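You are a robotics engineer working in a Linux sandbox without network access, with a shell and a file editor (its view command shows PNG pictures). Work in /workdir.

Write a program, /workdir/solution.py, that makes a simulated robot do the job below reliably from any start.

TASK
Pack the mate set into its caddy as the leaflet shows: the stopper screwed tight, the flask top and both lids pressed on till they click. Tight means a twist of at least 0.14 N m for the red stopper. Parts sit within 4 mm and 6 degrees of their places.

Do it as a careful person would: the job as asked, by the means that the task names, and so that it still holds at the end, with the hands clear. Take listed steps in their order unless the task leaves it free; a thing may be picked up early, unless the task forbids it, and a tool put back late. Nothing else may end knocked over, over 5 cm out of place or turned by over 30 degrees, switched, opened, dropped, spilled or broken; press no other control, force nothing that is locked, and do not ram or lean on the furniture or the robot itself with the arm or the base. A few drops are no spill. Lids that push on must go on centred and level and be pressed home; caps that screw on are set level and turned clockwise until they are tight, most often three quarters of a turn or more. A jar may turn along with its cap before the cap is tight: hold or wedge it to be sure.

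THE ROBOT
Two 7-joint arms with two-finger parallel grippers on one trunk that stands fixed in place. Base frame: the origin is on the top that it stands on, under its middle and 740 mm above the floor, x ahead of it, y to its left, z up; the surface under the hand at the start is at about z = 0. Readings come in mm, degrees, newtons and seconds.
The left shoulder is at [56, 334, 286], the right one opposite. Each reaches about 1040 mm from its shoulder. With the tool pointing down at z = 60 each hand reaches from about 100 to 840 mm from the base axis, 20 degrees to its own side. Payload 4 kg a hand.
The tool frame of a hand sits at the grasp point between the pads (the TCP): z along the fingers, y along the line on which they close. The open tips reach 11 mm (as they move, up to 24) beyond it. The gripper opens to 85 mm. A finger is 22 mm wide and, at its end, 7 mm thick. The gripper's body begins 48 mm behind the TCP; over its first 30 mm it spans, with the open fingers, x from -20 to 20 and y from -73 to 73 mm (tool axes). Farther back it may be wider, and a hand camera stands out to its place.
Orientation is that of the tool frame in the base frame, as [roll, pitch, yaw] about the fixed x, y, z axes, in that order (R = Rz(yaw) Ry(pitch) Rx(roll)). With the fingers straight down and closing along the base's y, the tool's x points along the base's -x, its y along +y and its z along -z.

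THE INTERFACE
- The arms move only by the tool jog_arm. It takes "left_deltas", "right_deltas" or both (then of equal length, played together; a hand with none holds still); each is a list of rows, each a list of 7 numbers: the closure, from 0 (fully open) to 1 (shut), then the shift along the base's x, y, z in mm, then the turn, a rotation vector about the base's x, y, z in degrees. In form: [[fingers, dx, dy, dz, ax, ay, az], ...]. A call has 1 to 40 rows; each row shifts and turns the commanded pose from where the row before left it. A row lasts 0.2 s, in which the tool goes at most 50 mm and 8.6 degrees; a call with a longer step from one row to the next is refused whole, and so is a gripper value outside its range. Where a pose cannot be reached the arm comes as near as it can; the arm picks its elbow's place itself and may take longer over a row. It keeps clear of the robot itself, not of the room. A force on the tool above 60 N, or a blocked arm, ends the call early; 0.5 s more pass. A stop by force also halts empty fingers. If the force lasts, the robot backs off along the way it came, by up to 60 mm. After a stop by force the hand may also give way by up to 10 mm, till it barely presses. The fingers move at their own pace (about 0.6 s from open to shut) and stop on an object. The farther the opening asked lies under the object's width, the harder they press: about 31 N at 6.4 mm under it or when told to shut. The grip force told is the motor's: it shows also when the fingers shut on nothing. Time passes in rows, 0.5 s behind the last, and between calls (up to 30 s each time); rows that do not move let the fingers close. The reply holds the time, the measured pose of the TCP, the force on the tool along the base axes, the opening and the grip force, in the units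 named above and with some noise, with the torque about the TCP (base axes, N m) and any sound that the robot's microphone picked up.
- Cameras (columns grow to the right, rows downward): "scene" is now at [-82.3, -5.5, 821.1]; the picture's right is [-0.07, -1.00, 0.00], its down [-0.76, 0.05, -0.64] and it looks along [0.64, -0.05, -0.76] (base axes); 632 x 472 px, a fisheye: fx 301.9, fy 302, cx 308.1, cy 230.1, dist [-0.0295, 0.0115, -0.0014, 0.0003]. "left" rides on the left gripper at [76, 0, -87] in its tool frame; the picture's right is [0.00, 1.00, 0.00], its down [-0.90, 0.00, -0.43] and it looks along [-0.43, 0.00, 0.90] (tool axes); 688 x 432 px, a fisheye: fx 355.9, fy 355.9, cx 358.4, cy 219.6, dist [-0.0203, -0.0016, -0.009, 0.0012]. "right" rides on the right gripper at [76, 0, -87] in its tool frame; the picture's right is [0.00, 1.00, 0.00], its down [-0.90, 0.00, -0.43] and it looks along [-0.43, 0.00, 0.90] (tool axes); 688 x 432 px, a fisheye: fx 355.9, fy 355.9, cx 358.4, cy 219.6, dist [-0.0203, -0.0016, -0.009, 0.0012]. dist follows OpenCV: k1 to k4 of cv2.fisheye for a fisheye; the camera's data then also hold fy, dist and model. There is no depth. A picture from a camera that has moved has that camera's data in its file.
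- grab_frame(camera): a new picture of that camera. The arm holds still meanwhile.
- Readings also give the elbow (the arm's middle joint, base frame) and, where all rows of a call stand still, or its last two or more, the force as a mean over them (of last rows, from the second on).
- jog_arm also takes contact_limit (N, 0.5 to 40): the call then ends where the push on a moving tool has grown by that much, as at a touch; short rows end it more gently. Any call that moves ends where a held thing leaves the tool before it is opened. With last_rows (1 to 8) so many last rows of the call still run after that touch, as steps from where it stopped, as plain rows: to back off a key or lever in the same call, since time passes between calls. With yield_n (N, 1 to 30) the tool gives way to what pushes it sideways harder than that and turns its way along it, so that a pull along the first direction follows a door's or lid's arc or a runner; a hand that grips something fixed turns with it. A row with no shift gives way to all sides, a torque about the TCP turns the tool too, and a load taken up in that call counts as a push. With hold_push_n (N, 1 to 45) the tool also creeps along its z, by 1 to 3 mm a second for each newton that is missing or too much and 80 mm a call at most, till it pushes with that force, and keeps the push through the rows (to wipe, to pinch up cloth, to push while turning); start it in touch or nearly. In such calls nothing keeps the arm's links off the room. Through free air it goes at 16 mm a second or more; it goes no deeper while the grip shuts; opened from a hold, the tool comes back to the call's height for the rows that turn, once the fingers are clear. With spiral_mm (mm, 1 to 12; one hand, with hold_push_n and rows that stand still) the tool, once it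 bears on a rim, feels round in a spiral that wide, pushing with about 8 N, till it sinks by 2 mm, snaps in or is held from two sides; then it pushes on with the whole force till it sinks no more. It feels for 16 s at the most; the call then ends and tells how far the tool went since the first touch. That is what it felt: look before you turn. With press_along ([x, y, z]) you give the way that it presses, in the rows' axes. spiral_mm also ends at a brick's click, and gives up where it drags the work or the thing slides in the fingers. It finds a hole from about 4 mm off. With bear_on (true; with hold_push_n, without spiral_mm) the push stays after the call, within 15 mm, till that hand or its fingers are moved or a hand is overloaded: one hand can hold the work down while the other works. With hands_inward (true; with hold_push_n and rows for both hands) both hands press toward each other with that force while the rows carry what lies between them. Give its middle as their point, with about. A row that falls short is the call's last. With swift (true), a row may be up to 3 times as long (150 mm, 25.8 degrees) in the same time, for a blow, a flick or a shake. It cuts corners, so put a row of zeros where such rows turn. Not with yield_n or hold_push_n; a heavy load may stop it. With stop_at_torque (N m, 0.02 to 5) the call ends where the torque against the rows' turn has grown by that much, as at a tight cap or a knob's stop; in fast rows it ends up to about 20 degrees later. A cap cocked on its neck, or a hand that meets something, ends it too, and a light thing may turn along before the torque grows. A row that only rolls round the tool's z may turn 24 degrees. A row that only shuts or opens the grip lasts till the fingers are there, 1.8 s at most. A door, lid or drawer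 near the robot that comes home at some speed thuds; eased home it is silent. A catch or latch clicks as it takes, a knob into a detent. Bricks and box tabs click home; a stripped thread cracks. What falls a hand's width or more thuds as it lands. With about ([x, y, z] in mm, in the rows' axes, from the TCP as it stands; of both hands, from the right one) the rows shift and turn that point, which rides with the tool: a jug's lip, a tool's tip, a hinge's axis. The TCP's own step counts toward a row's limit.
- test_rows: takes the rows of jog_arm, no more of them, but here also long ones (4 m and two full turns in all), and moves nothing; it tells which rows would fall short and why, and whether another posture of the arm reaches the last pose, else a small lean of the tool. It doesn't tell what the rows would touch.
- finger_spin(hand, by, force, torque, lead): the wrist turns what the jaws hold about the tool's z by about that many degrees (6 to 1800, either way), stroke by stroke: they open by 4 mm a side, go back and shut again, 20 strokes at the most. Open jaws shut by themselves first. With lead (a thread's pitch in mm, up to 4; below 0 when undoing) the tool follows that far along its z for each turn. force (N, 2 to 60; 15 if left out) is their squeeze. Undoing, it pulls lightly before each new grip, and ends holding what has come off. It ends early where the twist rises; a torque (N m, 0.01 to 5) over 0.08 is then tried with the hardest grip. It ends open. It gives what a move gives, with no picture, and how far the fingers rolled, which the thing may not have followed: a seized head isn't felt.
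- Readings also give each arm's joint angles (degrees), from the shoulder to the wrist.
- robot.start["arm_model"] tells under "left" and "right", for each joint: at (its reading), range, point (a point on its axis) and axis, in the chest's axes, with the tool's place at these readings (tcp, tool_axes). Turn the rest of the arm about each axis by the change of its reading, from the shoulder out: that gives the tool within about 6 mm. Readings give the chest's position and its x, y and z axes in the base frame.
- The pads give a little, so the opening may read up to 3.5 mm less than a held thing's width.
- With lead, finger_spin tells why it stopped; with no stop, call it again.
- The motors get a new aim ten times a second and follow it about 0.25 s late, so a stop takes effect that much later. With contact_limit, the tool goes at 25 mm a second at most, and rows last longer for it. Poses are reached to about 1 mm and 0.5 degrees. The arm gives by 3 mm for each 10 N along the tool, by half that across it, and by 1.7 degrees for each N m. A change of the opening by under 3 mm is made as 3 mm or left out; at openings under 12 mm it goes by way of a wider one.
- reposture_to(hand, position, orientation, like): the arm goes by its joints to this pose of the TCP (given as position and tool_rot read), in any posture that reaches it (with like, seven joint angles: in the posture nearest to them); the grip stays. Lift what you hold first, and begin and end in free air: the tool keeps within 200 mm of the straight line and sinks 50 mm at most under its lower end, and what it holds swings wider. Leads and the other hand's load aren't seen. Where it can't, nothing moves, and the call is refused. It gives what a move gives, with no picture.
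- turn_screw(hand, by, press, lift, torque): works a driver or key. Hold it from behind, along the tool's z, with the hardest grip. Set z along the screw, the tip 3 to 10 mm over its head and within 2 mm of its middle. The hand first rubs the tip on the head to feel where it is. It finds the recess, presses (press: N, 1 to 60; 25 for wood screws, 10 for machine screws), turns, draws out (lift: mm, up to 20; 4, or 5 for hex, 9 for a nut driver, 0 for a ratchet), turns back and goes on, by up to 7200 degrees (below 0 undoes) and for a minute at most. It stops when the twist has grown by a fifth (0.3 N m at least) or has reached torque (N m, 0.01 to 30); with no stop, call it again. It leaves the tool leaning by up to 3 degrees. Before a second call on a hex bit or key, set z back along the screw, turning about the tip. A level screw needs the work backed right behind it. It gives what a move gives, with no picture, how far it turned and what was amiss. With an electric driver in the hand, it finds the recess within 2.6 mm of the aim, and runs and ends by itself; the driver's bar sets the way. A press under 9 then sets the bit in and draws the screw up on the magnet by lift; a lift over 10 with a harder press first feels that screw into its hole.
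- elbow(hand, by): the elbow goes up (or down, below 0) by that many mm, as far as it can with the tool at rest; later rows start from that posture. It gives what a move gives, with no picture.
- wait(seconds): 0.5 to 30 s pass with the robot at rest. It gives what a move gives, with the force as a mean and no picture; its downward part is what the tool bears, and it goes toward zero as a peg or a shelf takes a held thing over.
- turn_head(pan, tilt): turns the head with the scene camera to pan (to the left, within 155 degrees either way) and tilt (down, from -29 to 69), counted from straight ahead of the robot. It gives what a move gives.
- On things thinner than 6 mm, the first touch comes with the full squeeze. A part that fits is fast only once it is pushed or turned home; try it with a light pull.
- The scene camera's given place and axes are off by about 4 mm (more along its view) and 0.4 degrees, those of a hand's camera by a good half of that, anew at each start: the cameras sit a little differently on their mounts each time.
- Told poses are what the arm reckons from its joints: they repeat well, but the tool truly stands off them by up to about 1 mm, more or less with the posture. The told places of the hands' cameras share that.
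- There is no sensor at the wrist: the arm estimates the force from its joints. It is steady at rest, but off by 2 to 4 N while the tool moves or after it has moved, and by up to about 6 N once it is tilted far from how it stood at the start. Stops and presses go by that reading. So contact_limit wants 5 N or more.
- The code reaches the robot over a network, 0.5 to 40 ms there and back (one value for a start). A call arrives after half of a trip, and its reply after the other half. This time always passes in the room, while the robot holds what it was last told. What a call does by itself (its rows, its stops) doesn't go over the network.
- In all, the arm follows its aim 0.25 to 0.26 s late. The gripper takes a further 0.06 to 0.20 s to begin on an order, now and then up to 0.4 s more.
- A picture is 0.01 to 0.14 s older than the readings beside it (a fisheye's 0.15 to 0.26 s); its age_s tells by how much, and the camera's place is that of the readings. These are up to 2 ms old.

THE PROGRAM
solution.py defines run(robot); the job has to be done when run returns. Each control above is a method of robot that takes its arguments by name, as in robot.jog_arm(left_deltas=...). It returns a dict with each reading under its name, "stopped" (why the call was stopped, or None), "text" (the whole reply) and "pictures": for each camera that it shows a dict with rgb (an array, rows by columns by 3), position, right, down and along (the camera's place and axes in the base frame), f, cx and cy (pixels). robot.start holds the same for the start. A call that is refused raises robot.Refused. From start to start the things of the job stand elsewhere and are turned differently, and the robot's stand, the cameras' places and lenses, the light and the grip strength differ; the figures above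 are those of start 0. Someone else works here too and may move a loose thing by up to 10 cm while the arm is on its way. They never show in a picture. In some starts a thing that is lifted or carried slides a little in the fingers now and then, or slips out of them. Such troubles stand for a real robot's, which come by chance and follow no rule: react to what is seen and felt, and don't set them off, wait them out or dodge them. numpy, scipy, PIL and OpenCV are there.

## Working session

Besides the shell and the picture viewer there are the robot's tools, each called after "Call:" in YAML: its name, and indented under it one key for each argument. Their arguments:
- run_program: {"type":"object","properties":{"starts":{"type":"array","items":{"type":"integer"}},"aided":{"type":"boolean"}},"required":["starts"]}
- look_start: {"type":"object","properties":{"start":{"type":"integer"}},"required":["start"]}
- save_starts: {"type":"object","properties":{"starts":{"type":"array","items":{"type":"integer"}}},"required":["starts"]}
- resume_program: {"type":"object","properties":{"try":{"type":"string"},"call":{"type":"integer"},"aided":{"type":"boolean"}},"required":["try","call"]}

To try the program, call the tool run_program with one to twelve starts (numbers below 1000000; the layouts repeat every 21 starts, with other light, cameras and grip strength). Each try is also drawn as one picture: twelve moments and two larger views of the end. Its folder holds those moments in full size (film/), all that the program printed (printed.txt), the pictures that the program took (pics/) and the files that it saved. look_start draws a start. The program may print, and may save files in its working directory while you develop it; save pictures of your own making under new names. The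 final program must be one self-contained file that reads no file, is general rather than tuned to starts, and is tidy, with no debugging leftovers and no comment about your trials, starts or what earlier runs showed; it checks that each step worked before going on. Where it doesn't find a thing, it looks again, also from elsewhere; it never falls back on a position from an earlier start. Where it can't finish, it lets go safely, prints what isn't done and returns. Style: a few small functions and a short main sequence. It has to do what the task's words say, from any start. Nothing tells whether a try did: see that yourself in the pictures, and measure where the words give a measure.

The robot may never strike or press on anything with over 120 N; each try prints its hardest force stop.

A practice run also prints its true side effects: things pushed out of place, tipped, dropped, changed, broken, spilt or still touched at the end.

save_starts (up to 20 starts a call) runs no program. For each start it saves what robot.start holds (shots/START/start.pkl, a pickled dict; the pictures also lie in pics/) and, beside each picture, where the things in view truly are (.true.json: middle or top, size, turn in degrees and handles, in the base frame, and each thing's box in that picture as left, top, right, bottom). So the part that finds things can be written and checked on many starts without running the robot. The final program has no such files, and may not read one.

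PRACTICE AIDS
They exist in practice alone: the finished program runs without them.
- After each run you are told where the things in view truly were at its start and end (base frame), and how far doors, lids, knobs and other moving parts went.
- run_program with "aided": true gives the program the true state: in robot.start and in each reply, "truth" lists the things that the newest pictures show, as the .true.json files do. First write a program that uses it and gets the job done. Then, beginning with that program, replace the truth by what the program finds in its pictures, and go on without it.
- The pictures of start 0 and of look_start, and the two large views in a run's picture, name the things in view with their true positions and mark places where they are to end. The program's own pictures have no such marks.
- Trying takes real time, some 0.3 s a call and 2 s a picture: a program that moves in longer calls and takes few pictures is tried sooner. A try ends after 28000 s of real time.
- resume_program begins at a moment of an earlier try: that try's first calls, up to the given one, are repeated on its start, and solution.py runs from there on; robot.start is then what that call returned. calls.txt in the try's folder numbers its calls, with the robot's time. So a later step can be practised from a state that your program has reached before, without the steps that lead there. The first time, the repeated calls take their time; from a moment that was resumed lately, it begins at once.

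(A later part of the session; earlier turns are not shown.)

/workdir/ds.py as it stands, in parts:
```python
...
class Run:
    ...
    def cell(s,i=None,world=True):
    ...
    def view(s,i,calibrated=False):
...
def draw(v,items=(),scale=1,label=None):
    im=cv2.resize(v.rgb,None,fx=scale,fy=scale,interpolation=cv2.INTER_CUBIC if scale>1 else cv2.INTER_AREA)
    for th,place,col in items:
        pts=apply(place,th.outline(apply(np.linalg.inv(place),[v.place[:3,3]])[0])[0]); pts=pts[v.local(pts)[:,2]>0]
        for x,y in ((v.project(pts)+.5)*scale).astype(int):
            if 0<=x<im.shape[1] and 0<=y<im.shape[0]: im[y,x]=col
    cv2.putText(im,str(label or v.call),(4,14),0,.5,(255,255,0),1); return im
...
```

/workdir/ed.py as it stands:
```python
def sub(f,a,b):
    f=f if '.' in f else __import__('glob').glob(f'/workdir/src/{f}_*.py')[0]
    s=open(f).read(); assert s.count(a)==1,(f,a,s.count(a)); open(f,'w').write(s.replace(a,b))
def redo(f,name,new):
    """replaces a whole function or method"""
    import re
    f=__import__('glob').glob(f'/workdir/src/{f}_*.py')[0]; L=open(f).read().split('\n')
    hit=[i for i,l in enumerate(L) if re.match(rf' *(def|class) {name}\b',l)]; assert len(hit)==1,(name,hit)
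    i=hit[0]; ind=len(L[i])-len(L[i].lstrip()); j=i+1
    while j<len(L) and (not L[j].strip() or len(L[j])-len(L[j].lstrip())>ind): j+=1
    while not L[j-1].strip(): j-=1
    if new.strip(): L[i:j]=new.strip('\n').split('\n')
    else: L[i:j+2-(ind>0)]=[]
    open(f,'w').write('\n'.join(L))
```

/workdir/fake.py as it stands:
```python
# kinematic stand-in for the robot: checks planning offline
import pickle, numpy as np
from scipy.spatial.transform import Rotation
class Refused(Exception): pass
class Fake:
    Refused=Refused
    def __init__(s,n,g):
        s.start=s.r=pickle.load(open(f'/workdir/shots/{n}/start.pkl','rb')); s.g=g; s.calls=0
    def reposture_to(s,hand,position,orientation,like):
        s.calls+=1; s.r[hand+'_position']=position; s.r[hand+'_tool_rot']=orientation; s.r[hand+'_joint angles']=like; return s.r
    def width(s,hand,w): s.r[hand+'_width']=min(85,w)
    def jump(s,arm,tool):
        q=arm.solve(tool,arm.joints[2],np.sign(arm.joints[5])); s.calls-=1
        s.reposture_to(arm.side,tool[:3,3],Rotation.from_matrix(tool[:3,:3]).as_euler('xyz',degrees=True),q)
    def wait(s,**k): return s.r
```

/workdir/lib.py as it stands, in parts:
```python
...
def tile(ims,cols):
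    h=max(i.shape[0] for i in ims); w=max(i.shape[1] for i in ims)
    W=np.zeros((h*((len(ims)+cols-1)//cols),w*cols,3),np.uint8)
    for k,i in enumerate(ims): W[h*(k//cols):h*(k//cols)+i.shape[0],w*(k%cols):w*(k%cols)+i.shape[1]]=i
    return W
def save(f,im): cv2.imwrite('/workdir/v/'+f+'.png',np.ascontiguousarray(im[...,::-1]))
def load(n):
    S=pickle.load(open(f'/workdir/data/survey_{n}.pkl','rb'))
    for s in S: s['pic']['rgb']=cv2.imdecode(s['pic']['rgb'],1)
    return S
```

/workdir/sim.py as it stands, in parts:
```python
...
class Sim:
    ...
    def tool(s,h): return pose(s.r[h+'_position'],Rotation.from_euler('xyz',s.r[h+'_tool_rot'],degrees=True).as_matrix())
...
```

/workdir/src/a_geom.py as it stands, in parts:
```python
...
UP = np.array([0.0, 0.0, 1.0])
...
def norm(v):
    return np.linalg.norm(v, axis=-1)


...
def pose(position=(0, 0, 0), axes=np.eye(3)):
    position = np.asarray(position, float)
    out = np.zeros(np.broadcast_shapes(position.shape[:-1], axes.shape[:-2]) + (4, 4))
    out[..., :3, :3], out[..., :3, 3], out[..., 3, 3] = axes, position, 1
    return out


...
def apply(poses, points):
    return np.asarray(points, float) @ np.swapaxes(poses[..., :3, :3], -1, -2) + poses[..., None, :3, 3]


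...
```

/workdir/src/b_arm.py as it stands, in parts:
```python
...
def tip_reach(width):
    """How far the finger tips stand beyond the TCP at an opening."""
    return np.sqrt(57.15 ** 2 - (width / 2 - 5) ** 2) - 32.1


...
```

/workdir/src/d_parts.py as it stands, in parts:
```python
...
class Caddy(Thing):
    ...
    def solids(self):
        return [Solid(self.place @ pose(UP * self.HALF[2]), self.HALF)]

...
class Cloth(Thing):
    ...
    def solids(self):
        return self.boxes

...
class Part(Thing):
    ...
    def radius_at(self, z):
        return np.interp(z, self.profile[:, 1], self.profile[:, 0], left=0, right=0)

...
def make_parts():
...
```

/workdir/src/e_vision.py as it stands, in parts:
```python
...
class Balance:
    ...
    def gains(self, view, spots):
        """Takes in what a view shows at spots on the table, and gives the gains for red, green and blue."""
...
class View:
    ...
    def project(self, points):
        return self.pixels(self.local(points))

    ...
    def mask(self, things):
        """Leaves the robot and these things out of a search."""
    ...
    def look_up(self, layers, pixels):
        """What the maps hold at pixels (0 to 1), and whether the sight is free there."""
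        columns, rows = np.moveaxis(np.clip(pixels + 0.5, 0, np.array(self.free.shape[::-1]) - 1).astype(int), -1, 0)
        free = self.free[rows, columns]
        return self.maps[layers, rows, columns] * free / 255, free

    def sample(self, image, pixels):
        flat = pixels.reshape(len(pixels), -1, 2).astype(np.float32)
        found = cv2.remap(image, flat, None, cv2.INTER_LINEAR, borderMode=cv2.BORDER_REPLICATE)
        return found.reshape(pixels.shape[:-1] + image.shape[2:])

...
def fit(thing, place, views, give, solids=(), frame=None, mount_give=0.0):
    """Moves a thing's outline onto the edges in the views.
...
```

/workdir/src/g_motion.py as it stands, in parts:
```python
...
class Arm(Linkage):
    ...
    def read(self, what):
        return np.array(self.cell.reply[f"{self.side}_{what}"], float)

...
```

```bash
cd /workdir; cat bench.py; echo ------; cat t_grip2.py; echo ------; cat t_grip0.py; echo -----; cat t_surv.py; echo -----; cat par.sh keep.sh ev.sh ev2.sh lg.sh build.sh; ls data keep runs | head -120; df -h . | tail -1
```

```text
# survey data sets: 0..15 (old pattern) and recorded runs; yields cell (true places), views, truth
exec(open('/workdir/ds.py').read().split('if __name__')[0])
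from fake import Fake
RING=FLOOR_PLAN[(norm(FLOOR_PLAN-(330,0,0))<330)][::9]
def balance(c,V,B=None):
    B=B or {k:Balance() for k in('left','right','scene')}
    for v in V: v.gains=B[v.side].gains(v,RING if v.side=='scene' else FLOOR_PLAN[c.region()][::9])
    return B
def dataset(n):
    if n.isdigit():
        S=load(n); c=Cell(Fake(n,None)); V=[]
        for s in S:
            p=s['pic']; c.reply=s['reply']; v=View(p,pose(p['position'],np.c_[p['right'],p['down'],p['along']]),c.robot_balls()); v.side=s['cam']; V.append(v)
        W=pickle.load(open(f'data/world_{n}.pkl','rb')); c.table=Solid(W['table'],TABLE); c.bare=W['bare']; c.clutter=[Solid(p,h) for p,h in W['clutter']]
        for t in (c.leaflet,c.caddy,*c.parts.values()): t.place=W['places'][t.name]
        T=S[-1]['truth']; T={k:T[v] for k,v in NAMES.items()}; V.sort(key=lambda v:v.side!='scene')
    else:
        R=Run(n); c=R.cell(); V=R.views(0,R.surveyed); T=R.truth(R.surveyed)
    balance(c,V); return c,V,T
SETS=[str(n) for n in range(16)]+sorted(os.listdir('/workdir/keep'))
------
import pickle,numpy as np,collections
np.set_printoptions(precision=1,suppress=True,linewidth=200)
C=sum((pickle.load(open(f'data/grip_{k}.pkl','rb')) for k in(0,1)),[])
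def test(label,merit,show=False):
    E=collections.defaultdict(list); bad=[]
    for c in C:
        m=[merit(f,j,c) for j,f in enumerate(c['F'])]; f=c['F'][int(np.argmax(m))]; e=f['mid']-c['want']; ax=e@c['down']; lat=np.linalg.norm(e-ax*c['down'])
        kind='fake' if c['fake'] else 'slid' if np.linalg.norm(c['slid'])>3 else 'still'
        E[kind].append((abs(ax),lat))
        if abs(ax)>4.5 or lat>3.2: bad.append(f"  {c['name']} {c['i']} {c['part']} {kind} {c['fake']:.0f} ax {ax:.1f} lat {lat:.1f} | "+' '.join(f"{g['share']:.2f}/{g['ev']:.2f}/{(g['mid']-c['want'])@c['down']:.0f}" for g in c['F']))
    print(label,' '.join(f"{k}: n{len(v)} ax>4.5 {(np.array(v)[:,0]>4.5).sum()} lat>3.2 {(np.array(v)[:,1]>3.2).sum()} mean {np.mean(v,0).round(2).tolist()};" for k,v in E.items()))
    if show: print('\n'.join(bad))
ok=lambda f,c: f['wide']>c['width']-2.5
for b in (0,.002,.003,.004,.006):
  for p0 in (.02,.04):
    test(f'{b} {p0}',lambda f,j,c:f['share']+p0*(j==0)-b*f['moved']-(j>0 and not ok(f,c)))
test('x',lambda f,j,c:f['share']+.1*f['pall']+.03*(j==0)-.003*f['moved']-(j>0 and not ok(f,c)))
test('x',lambda f,j,c:f['share']+.03*(j==0)-.003*f['moved']-(j>0 and not ok(f,c)),True)
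import collections
S=collections.defaultdict(list)
for c in C:
    if not c['fake']: S[c['part']].append(max(f['share'] for f in c['F'][:4]))
for k,v in S.items(): print(k,np.round(np.percentile(v,[0,5,50]),2).tolist())
------
exec(open('bench.py').read())
def cases(names=None):
    for name in names or sorted(os.listdir('keep')):
        R=Run(name); grasped=None
        for i,l in R.events(r' measure_grip '):
            m=re.search(r'measure_grip (.*) share ([\d.]+) grip (\[.*?\]) was (\[.*?\]) tilted ([\d.]+) (\[.*?\]) T(\d+) err(\[.*?\]) t(\d+)',l)
            if not m: continue
            A=lambda s:np.array(s[1:-1].split(),float)
            n,k,r=R.C[i-1]; p=r['pictures'][k['camera']]; side=k['camera']
            tool=pose(R.reply(i)[side+'_position'],Rotation.from_matrix(np.c_[p['right'],p['down'],p['along']]).as_matrix()@CAMERA[:3,:3].T)
            foot=A(m[3]); mid=apply(np.linalg.inv(tool),[A(m[6])])[0]; grip=upright(foot,mid-foot); T=R.truth(i)[m[1]]
            true=apply(np.linalg.inv(tool),[T['centre']])[0]
            if 'pick' in R.ctx[i]: grasped=grip; first=true; was=upright(A(m[4]),(mid-foot)*(1,0,1)); off=mid-true
            yield dict(R=R,i=i,part=m[1],grasped=was if 'pick' in R.ctx[i] else grasped,old=grip,true=true,slid=true-first,off=off,side=side,pick='pick' in R.ctx[i],t=T['tilt'],width=R.reply(i)[side+'_width'])
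PARTS={p.name:p for p in make_parts()}
if __name__=='__main__':
    want={'026_start34':[426,488],'026_start19':[484],'026_start40':[191],'025_start18':[159],'025_start17':[488]}; ims=[]
    for c in cases(list(want)):
        if c['i'] in want[c['R'].name]:
            v=c['R'].view(c['i']); p=PARTS[c['part']]
            g,s,_=fit(p,v.tool@c['grasped'],[v],(1.5,.4,1,.4,2,0),(),v.tool); print(c['R'].name,c['i'],s)
            ims.append(np.hstack([draw(v,it,2)[140:,580:860] for it in ([(p,g,(0,255,0))],[(p,v.tool@c['old'],(255,0,255))])]))
    save('a',tile(ims,3))
-----
exec(open('bench.py').read())
part,nparts=int(sys.argv[1]),int(sys.argv[2]); only=sys.argv[3:]; M={}
for n in (only or SETS)[part::nparts]:
    c,V,T=dataset(n); t0=time.process_time()
    for t in c.things(): t.place=None
    cloth=find_cloth(c.table.distance(FLOOR_PLAN)<0,V); o=[]
    for th in (c.leaflet,c.caddy,*(c.parts[k] for k in SEARCH_ORDER)):
        P,S=search(th,V,c.region(),c.things(th)+[cloth]); d=norm(apply(P,[UP*th.height/2])[:,0]-T[th.name]['centre']); ok=d<max(25,th.radius*.3)
        tr=S[ok].max(initial=0); fa=S[d>45].max(initial=0); th.place=P[ok.argmax()]; M.setdefault(th.name,[]).append((tr,fa))
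        if tr<fa+.07 or not ok[0] or tr<.4: o.append(f"{th.name} {tr:.2f}/{fa:.2f}"+('' if ok[0] else f' WRONG {d[0]:.0f}'))
    if o: print(n[-7:],', '.join(o),flush=True)
print(' '.join(f"{k} {np.median(v,0)[0]:.2f}/{np.percentile(v,80,axis=0)[1]:.2f}" for k,v in M.items()))
-----
#!/bin/bash
# par.sh script "args1" "args2"
export OMP_NUM_THREADS=1 OPENBLAS_NUM_THREADS=1 OPENCV_FOR_THREADS_NUM=1
python3 $1 $2 > /tmp/a 2>&1 & python3 $1 $3 > /tmp/b 2>&1; wait; cat /tmp/a /tmp/b
#!/bin/bash
# keeps the pictures of a batch out of runs/ (they vanish there at a restart)
for d in runs/$1_start*; do n=$(basename $d); mkdir -p keep/$n; cp -l $d/pics/*.png keep/$n/ 2>/dev/null; done
#!/bin/bash
# ev.sh RUN [from [to]] : events only
./lg.sh "$@" | grep -v -E "^ *([0-9]+ +)?[0-9]+ [0-9.]+ (repost|jog_ar|turn_h)" | sed -E 's/np.int64//g; s/\([0-9.]+s\)//' | awk '/ search /{s=1} / identify |SETBACK|plan_/{s=0} !(s && / fit /)'
#!/bin/bash
# ev2.sh RUN a b : all lines but fit spam
./lg.sh "$@" | sed -E 's/np.int64//g; s/\([0-9.]+s\)//; s/STOP stopped in row ([0-9]+).*/STOP \1/' | awk '/ search /{print; s=1; next} / identify |SETBACK|plan_/{s=0} !(s && / fit /)'
#!/bin/bash
# lg.sh RUN [from [to]] : compact log
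awk -v a=${2:-0} -v b=${3:-99999} '$1>=a && $1<=b' runs/$1/log.txt | grep -v -E "^ *[0-9]+ +[0-9.]+ (wait|grab_f)" | sed -E 's/ +/ /g; s/\[ /[/g' | uniq -c | sed -E 's/^ +1 +//' | cut -c1-${W:-220}
#!/bin/bash
# build.sh [final]: solution.py from src (with the logging wrapper unless final)
cd /workdir; cat src/*.py > solution.py; [ "$1" = final ] || cat devwrap.py >> solution.py; python3 -m py_compile solution.py && wc -l solution.py
data:
close_brush.pkl
close_straw.pkl
col.pkl
e15.pkl
e16.pkl
e16b.pkl
e8.pkl
geo4.pkl
grip_0.pkl
grip_1.pkl
routes_0.pkl
routes_3.pkl
survey_0.pkl
survey_1.pkl
survey_10.pkl
survey_11.pkl
survey_12.pkl
survey_13.pkl
survey_14.pkl
survey_15.pkl
survey_2.pkl
survey_3.pkl
survey_4.pkl
survey_5.pkl
survey_6.pkl
survey_7.pkl
survey_8.pkl
survey_9.pkl
world_0.pkl
world_1.pkl
world_10.pkl
world_11.pkl
world_12.pkl
world_13.pkl
world_14.pkl
world_15.pkl
world_16.pkl
world_17.pkl
world_18.pkl
world_19.pkl
world_2.pkl
world_3.pkl
world_4.pkl
world_5.pkl
world_6.pkl
world_7.pkl
world_8.pkl
world_9.pkl

keep:
020_start0
020_start1
020_start13
020_start15
020_start2
020_start3
020_start4
020_start9
025_start10
025_start11
025_start12
025_start14
025_start16
025_start17
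025_start18
025_start19
025_start5
025_start6
025_start7
025_start8
026_start10
026_start19
026_start21
026_start22
026_start23
026_start24
026_start25
026_start30
026_start31
026_start34
026_start36
026_start40

runs:
002_start0
003_start0
004_start0
005_start9
007_start4
008_start4
009_start4
010_start4
011_start4
012_start4
013_start4
014_start4
015_start4
016_start4
017_start1
017_start10
017_start2
017_start5
018_start0
018_start11
018_start12
018_start13
018_start14
018_start15
018_start3
018_start4
018_start6
018_start7
018_start8
018_start9
019_start13
019_start14
019_start4
020_start0
020_start1
/dev/vda        252G  4.4G   77G   6% /
```

```bash
cd /workdir; cat t_straw2.py; echo ------; cat t_id.py; echo -----; cat sim.py; echo ----; cat lib.py; cat t_slide.py
```

```text
exec(open('bench.py').read())
part=sys.argv[1]; P={p.name:p for p in make_parts()}[part]; D=pickle.load(open(f'data/close_{part}.pkl','rb')); ims=[]
for d in D:
    for v in d['V']: v.mask([])
    d['ev']=evidence(P,d['g'][None],d['V'])[0]; o=[]
    for v in d['V']:
        eye=apply(np.linalg.inv(d['g']),[v.place[:3,3]])[0]; sp,pa=P.painted(eye); px=v.project(apply(d['g'],sp)); col=v.sample(v.rgb,px)*v.gains/v.gains.min()
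        h=cv2.cvtColor(np.float32(np.minimum(col,255)/255)[None],cv2.COLOR_RGB2HSV)[0]
        o.append(f"in {v.look_up(pa,px)[0].mean():.2f} out {v.look_up(layer(P.paint),v.project(apply(d['g'],P.around(eye))))[0].mean():.2f} hsv {np.median(h,0).round(2).tolist()}")
    print(d['name'],d['i'],f"share {d['share']:.2f} ev {d['ev']:.2f}",*[re.sub(r'(\.\d\d)\d+',r'\1',x) for x in o])
for d in sorted(D,key=lambda d:d['ev'])[:8]:
    for v in d['V']:
        c=v.project(apply(d['g'],[UP*110]))[0].astype(int); im=draw(v,[(P,d['g'],(0,255,0))],3); im=np.pad(im,((240,240),(200,200),(0,0)))
        ims.append(im[c[1]*3:c[1]*3+440,c[0]*3:c[0]*3+400])
save('a',tile(ims,4))
------
# identify on the recorded inspect views
exec(open('bench.py').read())
for n in sorted(os.listdir('keep'))[int(sys.argv[1])::2]:
    if not n.startswith(sys.argv[2]): continue
    R=Run(n); c0=R.cell(); V0=R.views(0,R.surveyed); B=balance(c0,V0); out=[]; cloth=find_cloth(c0.table.distance(FLOOR_PLAN)<0,V0)
    ins=[i for i in R.pics if 'inspect' in R.ctx[i]]
    for a,b in zip(ins[::2],ins[1::2]):
        l=next((l for i,l in R.events(r'  search ') if i==b),None)
        if not l: continue
        name=re.search(r'search (.*?) v\d',l)[1]; c=R.cell(b); c.cloth=cloth; c.clutter=find_stand(c0); V=[R.view(a),R.view(b)]; balance(c,V,B); th=c.parts[name]; T=R.truth(b)[name]
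        for p in c.parts.values(): p.packed=p is not th and norm(p.middle-seat_of(c,p).place[:3,3]-UP*p.height/2)<15
        th.place=shifted(th.place,(5,-5,3))
        try:
            identify(c,th,V); m=fit(th,th.place,V,(1,)*6,c.solids(th))[1]*score(th,th.place[None],V,relief(c.things(th)))[0]
            o=f"{m:.2f} e{norm(th.middle-T['centre']):.0f}"+(f" T{angle(th.place[:3,2],UP):.0f}/{T['tilt']}" if abs(angle(th.place[:3,2],UP)-T['tilt'])>3 else '')
        except Missing: o='MISS'
        out.append(f"{name[:1]+name.split()[-1][:3]}@{b} {o}".replace('0.','.'))
    print(n[4:],' | '.join(out),flush=True)
-----
# kinematic dry run of the whole program on saved worlds, with perfect sight: finds crashes and planning dead ends
import sys,os
exec(open('/workdir/lib.py').read())
class Refused(Exception): pass
class Sim:
    Refused=Refused
    def __init__(s,n):
        s.start=pickle.load(open(f'/workdir/shots/{n}/start.pkl','rb')); s.r={k:v for k,v in s.start.items() if k not in('pictures','truth')}; s.r['stopped']=None; s.r['text']=''
        s.L={k:Linkage(s.start,k) for k in('left','right')}; s.hold={}; s.short=0
    def tool(s,h): return pose(s.r[h+'_position'],Rotation.from_euler('xyz',s.r[h+'_tool_rot'],degrees=True).as_matrix())
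    def set(s,h,t,q): s.r.update({h+'_position':t[:3,3].tolist(),h+'_tool_rot':Rotation.from_matrix(t[:3,:3]).as_euler('xyz',degrees=True).tolist(),h+'_joint angles':list(q)})
    def out(s,dt,**k): s.r['clock']+=dt; return dict(s.r,**k)
    def reposture_to(s,hand,position,orientation,like):
        d=np.abs(np.array(like)-s.r[hand+'_joint angles']).max(); s.set(hand,pose(position,Rotation.from_euler('xyz',orientation,degrees=True).as_matrix()),like); return s.out(1+d/18)
    def jog_arm(s,left_deltas=None,right_deltas=None,**k):
        h='left' if left_deltas else 'right'; rows=np.array(left_deltas or right_deltas); t=s.tool(h); q=np.array(s.r[h+'_joint angles'])
        assert len(rows)<=40 and norm(rows[:,1:4]).max()<=50 and norm(rows[:,4:]).max()<=8.6
        t=pose(t[:3,3]+rows[:,1:4].sum(0),Rotation.from_rotvec(rows[:,4:].sum(0),degrees=True).as_matrix()@t[:3,:3])
        if sys._getframe(1).f_code.co_name=='call' and 'contact_limit' in k and k['contact_limit']!=12: t=shifted(t,UP*(15 if k['contact_limit']==6 else 8))
        q2=s.L[h].solve(t,q[2])
        if s.L[h].slack(q2)<0 or np.abs(q2-q).max()>100: _log('OUT OF REACH',q,q2); s.short+=1; q2=q
        s.set(h,t,q2); s.r[h+'_width']=max(85*(1-rows[-1,0]),s.hold.get(h,0) if rows[-1,0]==1 else 0)
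        if rows[-1,0]<1: s.hold.pop(h,0)
        return s.out(.5+.2*len(rows),heard='snap' if 'press' in _stack2() else None)
    def wait(s,seconds): return s.out(1)
    def turn_head(s,**k): return s.out(1)
    def finger_spin(s,hand,**k): s.r[hand+'_width']=44; return s.out(90,stopped='torque asked',**{'fingers rolled':890})
    def grab_frame(s,camera):
        p=dict(s.start['pictures'][camera])
        if camera!='scene': c=s.tool(camera)@CAMERA; p.update(position=c[:3,3],right=c[:3,0],down=c[:3,1],along=c[:3,2])
        else: p.update(position=np.array([-90.4,0,810.8]),right=np.array([0,-1.,0]),down=np.array([-.847,0,-.5316]),along=np.array([.5316,0,-.847]))
        return dict(pictures={camera:p},stopped=None)
def _stack2():
    f=sys._getframe(); o=[]
    while f: o.append(f.f_code.co_name); f=f.f_back
    return o
W={}
def search(th,v,region,known): return W['places'][th.name][None],np.array([.7])
def fit(th,place,v,give,solids=(),frame=None,mount_give=0.0): return place,.9,np.eye(4)
def evidence(th,places,v): return np.full(len(places),.7)
def identify(c,th,v,mount_give=0):
    for x in v: x.mask([])
    return np.eye(4)
def find_table(v): return Solid(W['table'],TABLE)
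def find_cloth(*a): return Cloth()
def find_stand(c): return [Solid(p,h) for p,h in W['clutter']]
def paint_plan(*a): return (W['bare']>0)*1.0
Balance.gains=lambda *a:np.ones(3)
View.maps=property(lambda v:np.zeros((17,*v.rgb.shape[:2]),np.uint8))
_rf=reach_for
def reach_for(arm,part,grasp,*a):
    f=arm.fingers
    def g(w):
        if w==0: sim.hold[arm.side]=grasp.width
        return f(w)
    arm.fingers=g
    try: return _rf(arm,part,grasp,*a)
    finally: del arm.fingers
_fl=Arm.flaws; _ro=Arm.route; CH=[]
def flaws(*a): CH[-1]+=1; return _fl(*a)
def route(*a):
    CH.append(0); t=time.process_time(); r=_ro(*a)
    if r is None or CH[-1]>300: _log('ROUTE',r is not None,CH[-1],f'{time.process_time()-t:.1f}s',a[0].joints,a[1])
    return r
Arm.flaws,Arm.route=flaws,route
exec(open('devwrap.py').read())
if __name__=='__main__':
    os.makedirs('runs/sim',exist_ok=True)
    for n in map(int,sys.argv[1:]):
        W.update(pickle.load(open(f'data/world_{n}.pkl','rb'))); sim=Sim(n); os.makedirs(f'runs/sim{n}',exist_ok=True)
        _S.update(logname=f'runs/sim{n}/log.txt',n=0,pics=0,calls=[],clock=0); print('==',n); run(sim); print('short',sim.short,flush=True) if sim.short else 0
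----
# loads the solution's sources for offline tests
import glob,pickle,sys,time,json
for _f in sorted(glob.glob('/workdir/src/*.py')): exec(compile(open(_f).read(),_f,'exec'))
np.set_printoptions(precision=1,suppress=True,linewidth=200)
NAMES={'flask':'blue flask','stopper':'red stopper','flask top':'flask top','green tin':'green yerba tin','white tin':'white sugar tin','green lid':'green tin lid','white lid':'white tin lid','gourd':'small gourd','straw':'metal straw','brush':'straw brush','caddy':'mate caddy','leaflet':'mate set leaflet'}
def tile(ims,cols):
    h=max(i.shape[0] for i in ims); w=max(i.shape[1] for i in ims)
    W=np.zeros((h*((len(ims)+cols-1)//cols),w*cols,3),np.uint8)
    for k,i in enumerate(ims): W[h*(k//cols):h*(k//cols)+i.shape[0],w*(k%cols):w*(k%cols)+i.shape[1]]=i
    return W
def save(f,im): cv2.imwrite('/workdir/v/'+f+'.png',np.ascontiguousarray(im[...,::-1]))
def load(n):
    S=pickle.load(open(f'/workdir/data/survey_{n}.pkl','rb'))
    for s in S: s['pic']['rgb']=cv2.imdecode(s['pic']['rgb'],1)
    return S
exec(open('bench.py').read())
n=0
for name in sorted(os.listdir('keep')):
    R=Run(name); last=None
    for i,l in R.events(r' measure_grip '):
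        m=re.search(r'measure_grip (.*) share ([\d.]+) grip (\[.*?\]) was (\[.*?\]) tilted ([\d.]+) (\[.*?\]) T(\d+) err(\[.*?\]) t(\d+)',l)
        if not m: continue
        part=m[1]; v=R.view(i); T=R.truth(i)[part]; c=apply(np.linalg.inv(v.tool),[T['centre']])[0]; n+=1
        if 'pick' in R.ctx[i]: last=c,i; 
        err=np.array(m[8][1:-1].split(),float)
        if norm(c-last[0])>2.5 or norm(err)>4.5 or abs(int(m[7])-int(m[9]))>3: print(name,i,part,R.ctx[i].split('>')[-2],'moved(tool)',c-last[0],'world',v.tool[:3,:3]@(c-last[0]),'err',err,'T',m[7],'t',m[9],'share',m[2],'w',R.reply(i)[v.side+'_width'],R.reply(last[1])[v.side+'_width'])
print(n)
```

```bash
cd /workdir; cat t_grip1.py; echo -----; cat ds.py; echo ----; cat t_straw.py; python3 t_grip2.py | cut -c1-230
```

```text
# caches the features of all hypotheses
exec(open('t_grip0.py').read().split('if __name__')[0])
k,n=int(sys.argv[1]),int(sys.argv[2]); out=[]; dice=np.random.default_rng(k)
def feats(c,v,p,prior):
    F=[]; v.mask([])
    down=-v.tool[2,:3]
    starts=[(0,prior,(1.5,.4,1,.4,2,0))]+[(s,pose(s*down)@prior,(2,.5,3,.5,3,0)) for s in (0,5,10,15,20,26) if s<p.height*.6]
    for s,st,give in starts:
        g,share,_=fit(p,v.tool@st,[v],give,(),v.tool); grip=np.linalg.inv(v.tool)@g
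        eye=apply(np.linalg.inv(g),[v.place[:3,3]])[0]; spots,paints=p.painted(eye); w=apply(g,spots); seen=v.sees(w)
        px=np.clip((v.project(w)+.5).astype(int),0,np.array(v.rgb.shape[1::-1])-1); paint=v.maps[paints,px[:,1],px[:,0]]/255
        z=np.arange(0,p.height+.1,.5); line=apply(grip,np.outer(z,UP)); tip=tip_reach(c['width'])
        on=(np.abs(line[:,0])<11)&(np.abs(line[:,2]-tip+19)<19)
        F.append(dict(s=s,share=share,ev=evidence(p,g[None],[v])[0],paint=paint[seen].mean() if seen.any() else 0,nseen=seen.sum(),pall=paint.mean(),wide=2*p.radius_at(z[on]).max(initial=0),
            mid=apply(grip,[UP*p.height/2])[0],foot=grip[:3,3],moved=norm(apply(grip,[UP*p.height/2])[0]-apply(prior,[UP*p.height/2])[0]),tilt=angle(grip[:3,2],prior[:3,2])))
    return F
for name in sorted(os.listdir('keep'))[k::n]:
    B={}
    for c in cases([name]):
        R=c['R']
        if not B:
            V=R.views(0,R.surveyed); cell=R.cell(); B=balance(cell,V)
        v=R.view(c['i']); balance(cell,[v],B); p=PARTS[c['part']]
        base=dict(name=name,i=c['i'],part=c['part'],want=c['true']+c['off'],slid=c['slid'],width=c['width'],pick=c['pick'],down=-v.tool[2,:3])
        out.append(dict(base,fake=0,F=feats(c,v,p,c['grasped'])))
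        if not c['pick'] and dice.random()<.5:
            f=dice.uniform(3,min(18,p.height*.4)); out.append(dict(base,fake=f,F=feats(c,v,p,pose(f*v.tool[2,:3])@c['grasped'])))
pickle.dump(out,open(f'data/grip_{k}.pkl','wb')); print(len(out))
-----
# recorded runs as data: Run(name).views(a,b) for calls a..b
exec(open('/workdir/lib.py').read())
import re,os,copy
class _R:
    Refused=Exception
class Run:
    def __init__(s,name):
        s.name=name; s.start,s.C=pickle.load(open(f'/workdir/runs/{name}/calls.pkl','rb')); s.log=open(f'/workdir/runs/{name}/log.txt').read().split('\n')
        s.files=[f for f in sorted(glob.glob(f'/workdir/keep/{name}/*.png'),key=lambda f:int(os.path.basename(f).split('_')[0])) if '/000_' not in f]
        s.ctx={}; s.mounts=[]
        for l in s.log:
            m=re.match(r' *(\d+) +[\d.]+ grab_f (\S*) (\w+)',l)
            if m: s.ctx[int(m[1])]=m[2]; side=m[3]
            m=re.match(r' *(\d+) .*identify caddy.*mount \[([^]]*)\] (\[[^]]*\])',l)
            if m: s.mounts.append((int(m[1]),side,pose(np.array(m[2].split(),float),Rotation.from_rotvec(eval(m[3]),degrees=True).as_matrix())))
        s.pics=list(s.ctx); s.surveyed=next((int(l.split()[0]) for l in s.log if re.match(r' *\d+ +[\d.]+ +survey ',l)),None)
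    def events(s,pat): return [(int(l.split()[0]),l) for l in s.log if re.search(pat,l)]
    def reply(s,i): return next(r for n,k,r in s.C[:i][::-1] if isinstance(r,dict) and 'clock' in r)
    def truth(s,i):
        T={t['name']:t for t in s.start.get('truth',[])}
        for n,k,r in s.C[:i]:
            if n=='grab_frame': T.update({t['name']:t for t in r.get('truth',[])})
        return {k:T[v] for k,v in NAMES.items() if v in T}
    def cell(s,i=None,world=True):
        r=_R(); r.start=s.start; c=Cell(r)
        if i: c.reply=s.reply(i)
        if world:
            W=pickle.load(open(f'/workdir/runs/{s.name}/world.pkl','rb')); c.table=Solid(W['table'],TABLE); c.bare=W['bare']; c.clutter=[Solid(p,h) for p,h in W['clutter']]
            T=s.truth(max(i or 0,s.surveyed))
            for t in (c.leaflet,c.caddy,*c.parts.values()):
                t.place=W['places'].get(t.name); u=T.get(t.name)
                if u and not isinstance(t,Part): t.place=pose(np.array(u['centre'])*(1,1,0))@turn(2,u['yaw'])
                elif u and (u['tilt']<4 or t.place is None or norm(t.middle-u['centre'])>20): t.place=pose(np.array(u['centre'])-UP*t.height/2)
        return c
    def view(s,i,calibrated=False):
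        n,k,r=s.C[i-1]; side=k['camera']; p=dict(r['pictures'][side]); p['rgb']=cv2.imread(s.files[p['rgb']])[...,::-1].copy()
        c=s.cell(i,False); axes=Rotation.from_matrix(np.c_[p['right'],p['down'],p['along']]).as_matrix()
        if side=='scene': v=View(p,pose(p['position'],axes),c.robot_balls())
        else:
            tool=pose(c.reply[side+'_position'],axes@CAMERA[:3,:3].T); mount=CAMERA
            for j,sd,m in s.mounts:
                if sd==side and (j<i or calibrated): mount=mount@m
            v=View(p,tool@mount,c.robot_balls(),tool)
        v.call,v.side=i,side; return v
    def views(s,a,b,**k): return [s.view(i,**k) for i in s.pics if a<=i<=b]
def draw(v,items=(),scale=1,label=None):
    im=cv2.resize(v.rgb,None,fx=scale,fy=scale,interpolation=cv2.INTER_CUBIC if scale>1 else cv2.INTER_AREA)
    for th,place,col in items:
        pts=apply(place,th.outline(apply(np.linalg.inv(place),[v.place[:3,3]])[0])[0]); pts=pts[v.local(pts)[:,2]>0]
        for x,y in ((v.project(pts)+.5)*scale).astype(int):
            if 0<=x<im.shape[1] and 0<=y<im.shape[0]: im[y,x]=col
    cv2.putText(im,str(label or v.call),(4,14),0,.5,(255,255,0),1); return im
if __name__=='__main__':
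    R=Run(sys.argv[1]); V=R.views(int(sys.argv[2]),int(sys.argv[3])); sc=float(sys.argv[4]) if len(sys.argv)>4 else .5
    save('a',tile([draw(v,scale=sc) for v in V],max(1,int(2.1/sc))))
----
exec(open('bench.py').read())
part=sys.argv[1]; P={p.name:p for p in make_parts()}[part]; out=[]
for name in sorted(os.listdir('keep')):
    R=Run(name); B=None
    ev=[i for i,l in R.events(rf' search {part} v2')]
    for i in ev[:3]:
        V=[R.view(j) for j in [j for j in R.pics if j<=i][-2:]]
        if 'inspect' not in R.ctx[i] and 'look_round' not in R.ctx[i]: continue
        cell=R.cell(i)
        if B is None: B=balance(cell,R.views(0,R.surveyed))
        balance(cell,V,B); T=R.truth(i)[part]
        if T['tilt']>6: continue
        g=pose(np.array(T['centre'])-UP*P.height/2)
        best=max((fit(P,pose(T['centre'])@turn(0,a)@turn(1,b)@pose(-UP*P.height/2),V,(2,2,1,1,1,0),cell.solids(cell.parts[part])) for a,b in ([(0,0)] if T['tilt']<2 else [(T['tilt']*np.cos(t),T['tilt']*np.sin(t)) for t in np.arange(8)*.785])),key=lambda f:f[1])
        for v in V: v.__dict__.pop('lab',0)
        out.append(dict(name=name,i=i,V=V,g=best[0],share=best[1],T=T))
pickle.dump(out,open(f'data/close_{part}.pkl','wb')); print(len(out))
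0 0.02 still: n739 ax>4.5 3 lat>3.2 2 mean [0.46, 0.59]; fake: n244 ax>4.5 2 lat>3.2 0 mean [0.75, 0.89]; slid: n19 ax>4.5 0 lat>3.2 0 mean [1.18, 1.24];
0 0.04 still: n739 ax>4.5 1 lat>3.2 1 mean [0.4, 0.58]; fake: n244 ax>4.5 4 lat>3.2 0 mean [0.81, 0.9]; slid: n19 ax>4.5 0 lat>3.2 0 mean [1.19, 1.23];
0.002 0.02 still: n739 ax>4.5 1 lat>3.2 2 mean [0.42, 0.59]; fake: n244 ax>4.5 4 lat>3.2 0 mean [0.81, 0.9]; slid: n19 ax>4.5 0 lat>3.2 0 mean [1.2, 1.25];
0.002 0.04 still: n739 ax>4.5 1 lat>3.2 1 mean [0.4, 0.58]; fake: n244 ax>4.5 6 lat>3.2 0 mean [0.85, 0.9]; slid: n19 ax>4.5 0 lat>3.2 0 mean [1.21, 1.23];
0.003 0.02 still: n739 ax>4.5 1 lat>3.2 1 mean [0.41, 0.59]; fake: n244 ax>4.5 6 lat>3.2 0 mean [0.84, 0.9]; slid: n19 ax>4.5 0 lat>3.2 0 mean [1.2, 1.25];
0.003 0.04 still: n739 ax>4.5 1 lat>3.2 1 mean [0.4, 0.58]; fake: n244 ax>4.5 8 lat>3.2 0 mean [0.98, 0.9]; slid: n19 ax>4.5 0 lat>3.2 0 mean [1.21, 1.23];
0.004 0.02 still: n739 ax>4.5 1 lat>3.2 1 mean [0.41, 0.58]; fake: n244 ax>4.5 6 lat>3.2 0 mean [0.82, 0.9]; slid: n19 ax>4.5 0 lat>3.2 0 mean [1.2, 1.25];
0.004 0.04 still: n739 ax>4.5 1 lat>3.2 1 mean [0.4, 0.58]; fake: n244 ax>4.5 7 lat>3.2 0 mean [0.9, 0.9]; slid: n19 ax>4.5 0 lat>3.2 0 mean [1.21, 1.23];
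0.006 0.02 still: n739 ax>4.5 0 lat>3.2 1 mean [0.37, 0.58]; fake: n244 ax>4.5 8 lat>3.2 0 mean [0.92, 0.91]; slid: n19 ax>4.5 0 lat>3.2 0 mean [1.21, 1.24];
0.006 0.04 still: n739 ax>4.5 0 lat>3.2 1 mean [0.37, 0.58]; fake: n244 ax>4.5 10 lat>3.2 0 mean [1.02, 0.91]; slid: n19 ax>4.5 0 lat>3.2 0 mean [1.22, 1.23];
x still: n739 ax>4.5 0 lat>3.2 1 mean [0.37, 0.58]; fake: n244 ax>4.5 5 lat>3.2 0 mean [0.76, 0.9]; slid: n19 ax>4.5 0 lat>3.2 0 mean [1.2, 1.23];
x still: n739 ax>4.5 1 lat>3.2 1 mean [0.4, 0.58]; fake: n244 ax>4.5 6 lat>3.2 0 mean [0.85, 0.9]; slid: n19 ax>4.5 0 lat>3.2 0 mean [1.21, 1.23];
  025_start16 416 straw fake 8 ax -7.4 lat 1.4 | 0.64/0.47/-7 0.66/0.48/-5 0.66/0.49/-3 0.65/0.41/1 0.61/0.35/6 0.56/0.34/13 0.54/0.33/20
  026_start10 523 straw fake 18 ax -6.4 lat 1.7 | 0.66/0.38/-18 0.61/0.34/-18 0.67/0.38/-13 0.73/0.45/-6 0.72/0.47/-4 0.74/0.43/1 0.65/0.37/8
  026_start21 509 straw fake 14 ax -7.8 lat 2.3 | 0.64/0.38/-14 0.64/0.35/-15 0.73/0.40/-8 0.72/0.41/-5 0.75/0.39/-1 0.70/0.34/5 0.62/0.34/12
  026_start25 518 brush fake 5 ax -5.1 lat 1.0 | 0.79/0.40/-5 0.79/0.39/-4 0.81/0.39/0 0.83/0.39/2 0.77/0.35/10 0.70/0.30/15 0.63/0.28/21
  025_start17 477 straw still 0 ax 2.1 lat 6.5 | 0.45/0.36/1 0.50/0.38/2 0.45/0.31/8 0.44/0.32/11 0.47/0.36/16 0.44/0.33/20 0.49/0.33/24
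  025_start17 481 straw still 0 ax 23.6 lat 0.9 | 0.69/0.42/-0 0.72/0.42/-0 0.66/0.39/4 0.69/0.41/10 0.73/0.44/14 0.76/0.36/19 0.82/0.35/24
  025_start17 481 straw fake 5 ax 21.3 lat 1.6 | 0.64/0.41/-6 0.64/0.41/-6 0.71/0.42/-0 0.64/0.39/3 0.67/0.41/10 0.72/0.44/14 0.79/0.34/21
  025_start6 547 straw fake 6 ax -6.5 lat 0.3 | 0.76/0.41/-7 0.76/0.41/-6 0.79/0.43/-1 0.76/0.38/3 0.76/0.40/8 0.63/0.38/15 0.67/0.35/21
flask [0.76, 0.85, 0.93]
stopper [0.47, 0.66, 0.8]
flask top [0.76, 0.83, 0.93]
white tin [0.66, 0.68, 0.83]
green tin [0.7, 0.72, 0.81]
green lid [0.41, 0.76, 0.83]
white lid [0.75, 0.78, 0.84]
gourd [0.61, 0.66, 0.81]
straw [0.5, 0.66, 0.76]
brush [0.75, 0.77, 0.9]
```

```bash
cd /workdir; cat > /tmp/e1.py <<'EOF'
exec(open('/workdir/ed.py').read())
redo('j','measure_grip','''
def pinched(part, grip, width):
    """Whether a part in this grip has a stretch between the pads that is as wide as the opening."""
    heights = np.linspace(0, part.height, 200)
    x, _, z = apply(grip, np.outer(heights, UP)).T
    between = (np.abs(x) < 11) & (np.abs(z - tip_reach(width) + 20) < 18)
    return 2 * part.radius_at(heights[between]).max(initial=0) > width - 2.5


def measure_grip(arm, view, grasped):
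    """Finds the load between the fingers, as it was grasped unless it has clearly slid; gives the share met."""
    def measured(start, give):
        place, share, _ = fit(part, view.tool @ start, [view], give, arm.cell.solids(), view.tool)
        return np.linalg.inv(view.tool) @ place, share

    part = arm.load
    arm.grip, met = measured(grasped, (1.5, 0.4, 1, 0.4, 2, 0))
    best = met + 0.02
    for slid in np.arange(0, min(27, 0.6 * part.height), 5.2):
        grip, share = measured(pose(-slid * view.tool[2, :3]) @ grasped, (2, 0.5, 3, 0.5, 3, 0))
        merit = share - 0.005 * norm((grip - grasped)[:3] @ (0, 0, part.height / 2, 1))
        if merit > best and pinched(part, grip, arm.read("width")):
            arm.grip, met, best = grip, share, merit
    return met
''')
EOF
python3 /tmp/e1.py; python3 t_straw2.py straw | cut -c1-200; python3 t_straw2.py brush | cut -c1-200 | head -12
```

```text
020_start1 480 share 0.74 ev 0.55 in 0.60 out 0.06 hsv [35.79, 0.62, 0.58] in 0.67 out 0.00 hsv [40.81, 0.60, 0.54]
020_start13 441 share 0.78 ev 0.56 in 0.49 out 0.00 hsv [36.08, 0.55, 0.57] in 0.59 out 0.00 hsv [39.0, 0.55, 0.54]
025_start11 461 share 0.71 ev 0.53 in 0.90 out 0.10 hsv [36.09, 0.57, 0.51] in 0.50 out 0.00 hsv [37.13, 0.56, 0.49]
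025_start12 409 share 0.72 ev 0.47 in 0.77 out 0.16 hsv [35.84, 0.56, 0.56] in 0.54 out 0.02 hsv [39.81, 0.60, 0.55]
025_start14 405 share 0.75 ev 0.52 in 0.55 out 0.00 hsv [36.97, 0.62, 0.58] in 0.63 out 0.06 hsv [41.95, 0.57, 0.51]
025_start16 398 share 0.74 ev 0.47 in 0.76 out 0.28 hsv [35.5, 0.62, 0.61] in 0.67 out 0.03 hsv [35.63, 0.60, 0.61]
025_start17 467 share 0.71 ev 0.47 in 0.67 out 0.14 hsv [32.61, 0.62, 0.51] in 0.84 out 0.37 hsv [36.31, 0.61, 0.51]
025_start18 466 share 0.74 ev 0.53 in 0.80 out 0.15 hsv [35.56, 0.61, 0.51] in 0.59 out 0.00 hsv [38.11, 0.62, 0.38]
025_start5 425 share 0.75 ev 0.50 in 0.67 out 0.00 hsv [33.41, 0.61, 0.55] in 0.77 out 0.07 hsv [41.34, 0.81, 0.49]
025_start6 476 share 0.00 ev 0.10 in 0.00 out 0.00 hsv [30.35, 0.30, 0.28] in 0.00 out 0.00 hsv [181.77, 0.51, 0.0]
025_start6 518 share 0.56 ev 0.49 in 0.53 out 0.00 hsv [39.29, 0.56, 0.64] in 0.61 out 0.20 hsv [38.34, 0.55, 0.62]
025_start7 398 share 0.72 ev 0.55 in 0.82 out 0.06 hsv [33.63, 0.58, 0.56] in 0.70 out 0.00 hsv [39.04, 0.56, 0.43]
025_start8 414 share 0.77 ev 0.53 in 0.55 out 0.06 hsv [39.90, 0.61, 0.55] in 0.77 out 0.06 hsv [33.99, 0.62, 0.55]
026_start10 505 share 0.73 ev 0.58 in 0.89 out 0.09 hsv [36.40, 0.61, 0.61] in 0.57 out 0.00 hsv [41.31, 0.62, 0.52]
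026_start19 468 share 0.73 ev 0.46 in 0.75 out 0.08 hsv [35.65, 0.62, 0.56] in 0.84 out 0.56 hsv [38.24, 0.62, 0.46]
026_start19 503 share 0.64 ev 0.52 in 0.58 out 0.00 hsv [39.11, 0.57, 0.44] in 0.67 out 0.00 hsv [34.22, 0.89, 0.43]
026_start21 491 share 0.64 ev 0.52 in 0.79 out 0.06 hsv [35.93, 0.66, 0.60] in 0.74 out 0.05 hsv [36.70, 0.57, 0.52]
026_start23 452 share 0.63 ev 0.54 in 0.89 out 0.10 hsv [34.38, 0.61, 0.54] in 0.58 out 0.08 hsv [39.18, 0.60, 0.41]
026_start24 463 share 0.77 ev 0.51 in 0.49 out 0.03 hsv [38.02, 0.56, 0.55] in 0.81 out 0.14 hsv [35.43, 0.62, 0.56]
026_start25 415 share 0.00 ev 0.10 in 0.00 out 0.00 hsv [67.34, 0.20, 0.77] in 0.00 out 0.00 hsv [22.20, 0.68, 0.68]
026_start25 470 share 0.70 ev 0.50 in 0.73 out 0.05 hsv [35.84, 0.58, 0.63] in 0.76 out 0.26 hsv [35.79, 0.62, 0.62]
026_start30 459 share 0.78 ev 0.56 in 0.84 out 0.19 hsv [35.27, 0.58, 0.50] in 0.54 out 0.02 hsv [40.99, 0.62, 0.43]
026_start31 457 share 0.71 ev 0.41 in 0.79 out 0.37 hsv [36.34, 0.57, 0.56] in 0.90 out 0.52 hsv [38.18, 0.62, 0.55]
026_start31 468 share 0.63 ev 0.49 in 0.86 out 0.21 hsv [37.38, 0.58, 0.51] in 0.75 out 0.00 hsv [40.34, 0.87, 0.47]
026_start34 411 share 0.74 ev 0.54 in 0.59 out 0.01 hsv [39.15, 0.58, 0.56] in 0.83 out 0.00 hsv [39.81, 0.85, 0.44]
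026_start40 464 share 0.70 ev 0.53 in 0.61 out 0.16 hsv [36.09, 0.64, 0.47] in 0.81 out 0.16 hsv [35.52, 0.58, 0.51]
020_start1 517 share 0.87 ev 0.67 in 0.95 out 0.01 hsv [26.89, 0.66, 0.77] in 0.98 out 0.03 hsv [27.94, 0.75, 0.97]
020_start13 476 share 0.87 ev 0.68 in 0.94 out 0.00 hsv [27.19, 0.69, 0.79] in 0.87 out 0.00 hsv [26.04, 0.79, 0.74]
025_start11 493 share 0.86 ev 0.65 in 0.92 out 0.01 hsv [26.12, 0.67, 0.72] in 1.00 out 0.06 hsv [27.17, 0.76, 0.68]
025_start12 442 share 0.80 ev 0.55 in 0.81 out 0.00 hsv [26.37, 0.77, 0.75] in 1.00 out 0.56 hsv [26.04, 0.73, 0.68]
025_start14 436 share 0.86 ev 0.67 in 1.00 out 0.00 hsv [27.87, 0.73, 0.82] in 1.00 out 0.00 hsv [26.05, 0.74, 0.67]
025_start16 430 share 0.87 ev 0.67 in 1.00 out 0.00 hsv [27.15, 0.72, 0.81] in 0.78 out 0.00 hsv [25.30, 0.80, 0.68]
025_start17 503 share 0.83 ev 0.65 in 1.00 out 0.12 hsv [27.14, 0.72, 0.85] in 1.00 out 0.00 hsv [26.82, 0.70, 0.69]
025_start18 499 share 0.90 ev 0.67 in 0.94 out 0.00 hsv [26.27, 0.69, 0.68] in 1.00 out 0.04 hsv [26.59, 0.74, 0.81]
025_start5 458 share 0.81 ev 0.61 in 0.83 out 0.16 hsv [27.96, 0.68, 0.83] in 1.00 out 0.05 hsv [27.56, 0.73, 0.83]
025_start5 494 share 0.80 ev 0.59 in 1.00 out 0.46 hsv [26.25, 0.81, 0.76] in 0.96 out 0.00 hsv [27.69, 0.74, 0.79]
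025_start6 567 share 0.71 ev 0.58 in 0.98 out 0.02 hsv [29.5, 0.66, 1.0] in 0.67 out 0.08 hsv [31.55, 0.60, 0.98]
025_start7 431 share 0.91 ev 0.63 in 0.87 out 0.00 hsv [26.81, 0.70, 0.72] in 1.00 out 0.08 hsv [27.54, 0.69, 0.77]
```

```bash
cd /workdir; cat > t_straw3.py <<'EOF'
exec(open('bench.py').read())
P={p.name:p for p in make_parts()}['straw']; D=pickle.load(open('data/close_straw.pkl','rb')); ims=[]
H=[];B=[]
for d in D:
    if d['share']<.5: continue
    for v in d['V']:
        v.mask([])
        z=np.arange(116,167,2.); px=v.project(apply(d['g'],np.outer(z,UP))); ok=v.look_up(0,px)[1]>0
        col=cv2.GaussianBlur(np.minimum(v.rgb*v.gains/v.gains.min()/255,1),(0,0),.8)
        h=cv2.cvtColor(col,cv2.COLOR_RGB2HSV); s=v.sample(h,px); s[~ok]=np.nan; H.append(s)
H=np.array(H)
for k in range(0,len(z),3): print(z[k],np.nanpercentile(H[:,k,0],[10,50,90]),np.round(np.nanpercentile(H[:,k,1],[10,30,50,90]),2).tolist(),np.round(np.nanpercentile(H[:,k,2],[10,50,90]),2).tolist())
for d in [D[k] for k in (0,6,14,22,11,19)]:
    for v in d['V']:
        c=v.project(apply(d['g'],[UP*120]))[0].astype(int); im=draw(v,[],2); im=np.pad(im,((240,240),(200,200),(0,0)))
        ims.append(im[c[1]*2+100:c[1]*2+380,c[0]*2+80:c[0]*2+320])
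save('a',tile(ims,6))
EOF
python3 t_straw3.py
```

```text
116.0 [34.2 38.2 41.7] [0.83, 0.85, 0.86, 0.91] [0.41, 0.48, 0.56]
122.0 [35.8 39.7 42.4] [0.76, 0.83, 0.85, 0.93] [0.37, 0.46, 0.63]
128.0 [34.9 40.4 46. ] [0.52, 0.57, 0.65, 0.84] [0.42, 0.55, 0.8]
134.0 [32.  40.2 56.5] [0.31, 0.35, 0.45, 0.58] [0.42, 0.51, 0.66]
140.0 [31.9 36.3 52. ] [0.31, 0.53, 0.68, 0.77] [0.42, 0.49, 0.6]
146.0 [32.4 37.1 41.9] [0.74, 0.79, 0.82, 0.88] [0.42, 0.49, 0.61]
152.0 [32.5 38.2 42. ] [0.76, 0.81, 0.84, 0.88] [0.43, 0.49, 0.61]
158.0 [33.6 38.3 42.1] [0.78, 0.82, 0.85, 0.89] [0.4, 0.49, 0.62]
164.0 [37.7 39.5 44.9] [0.55, 0.78, 0.81, 0.88] [0.36, 0.48, 0.99]
```

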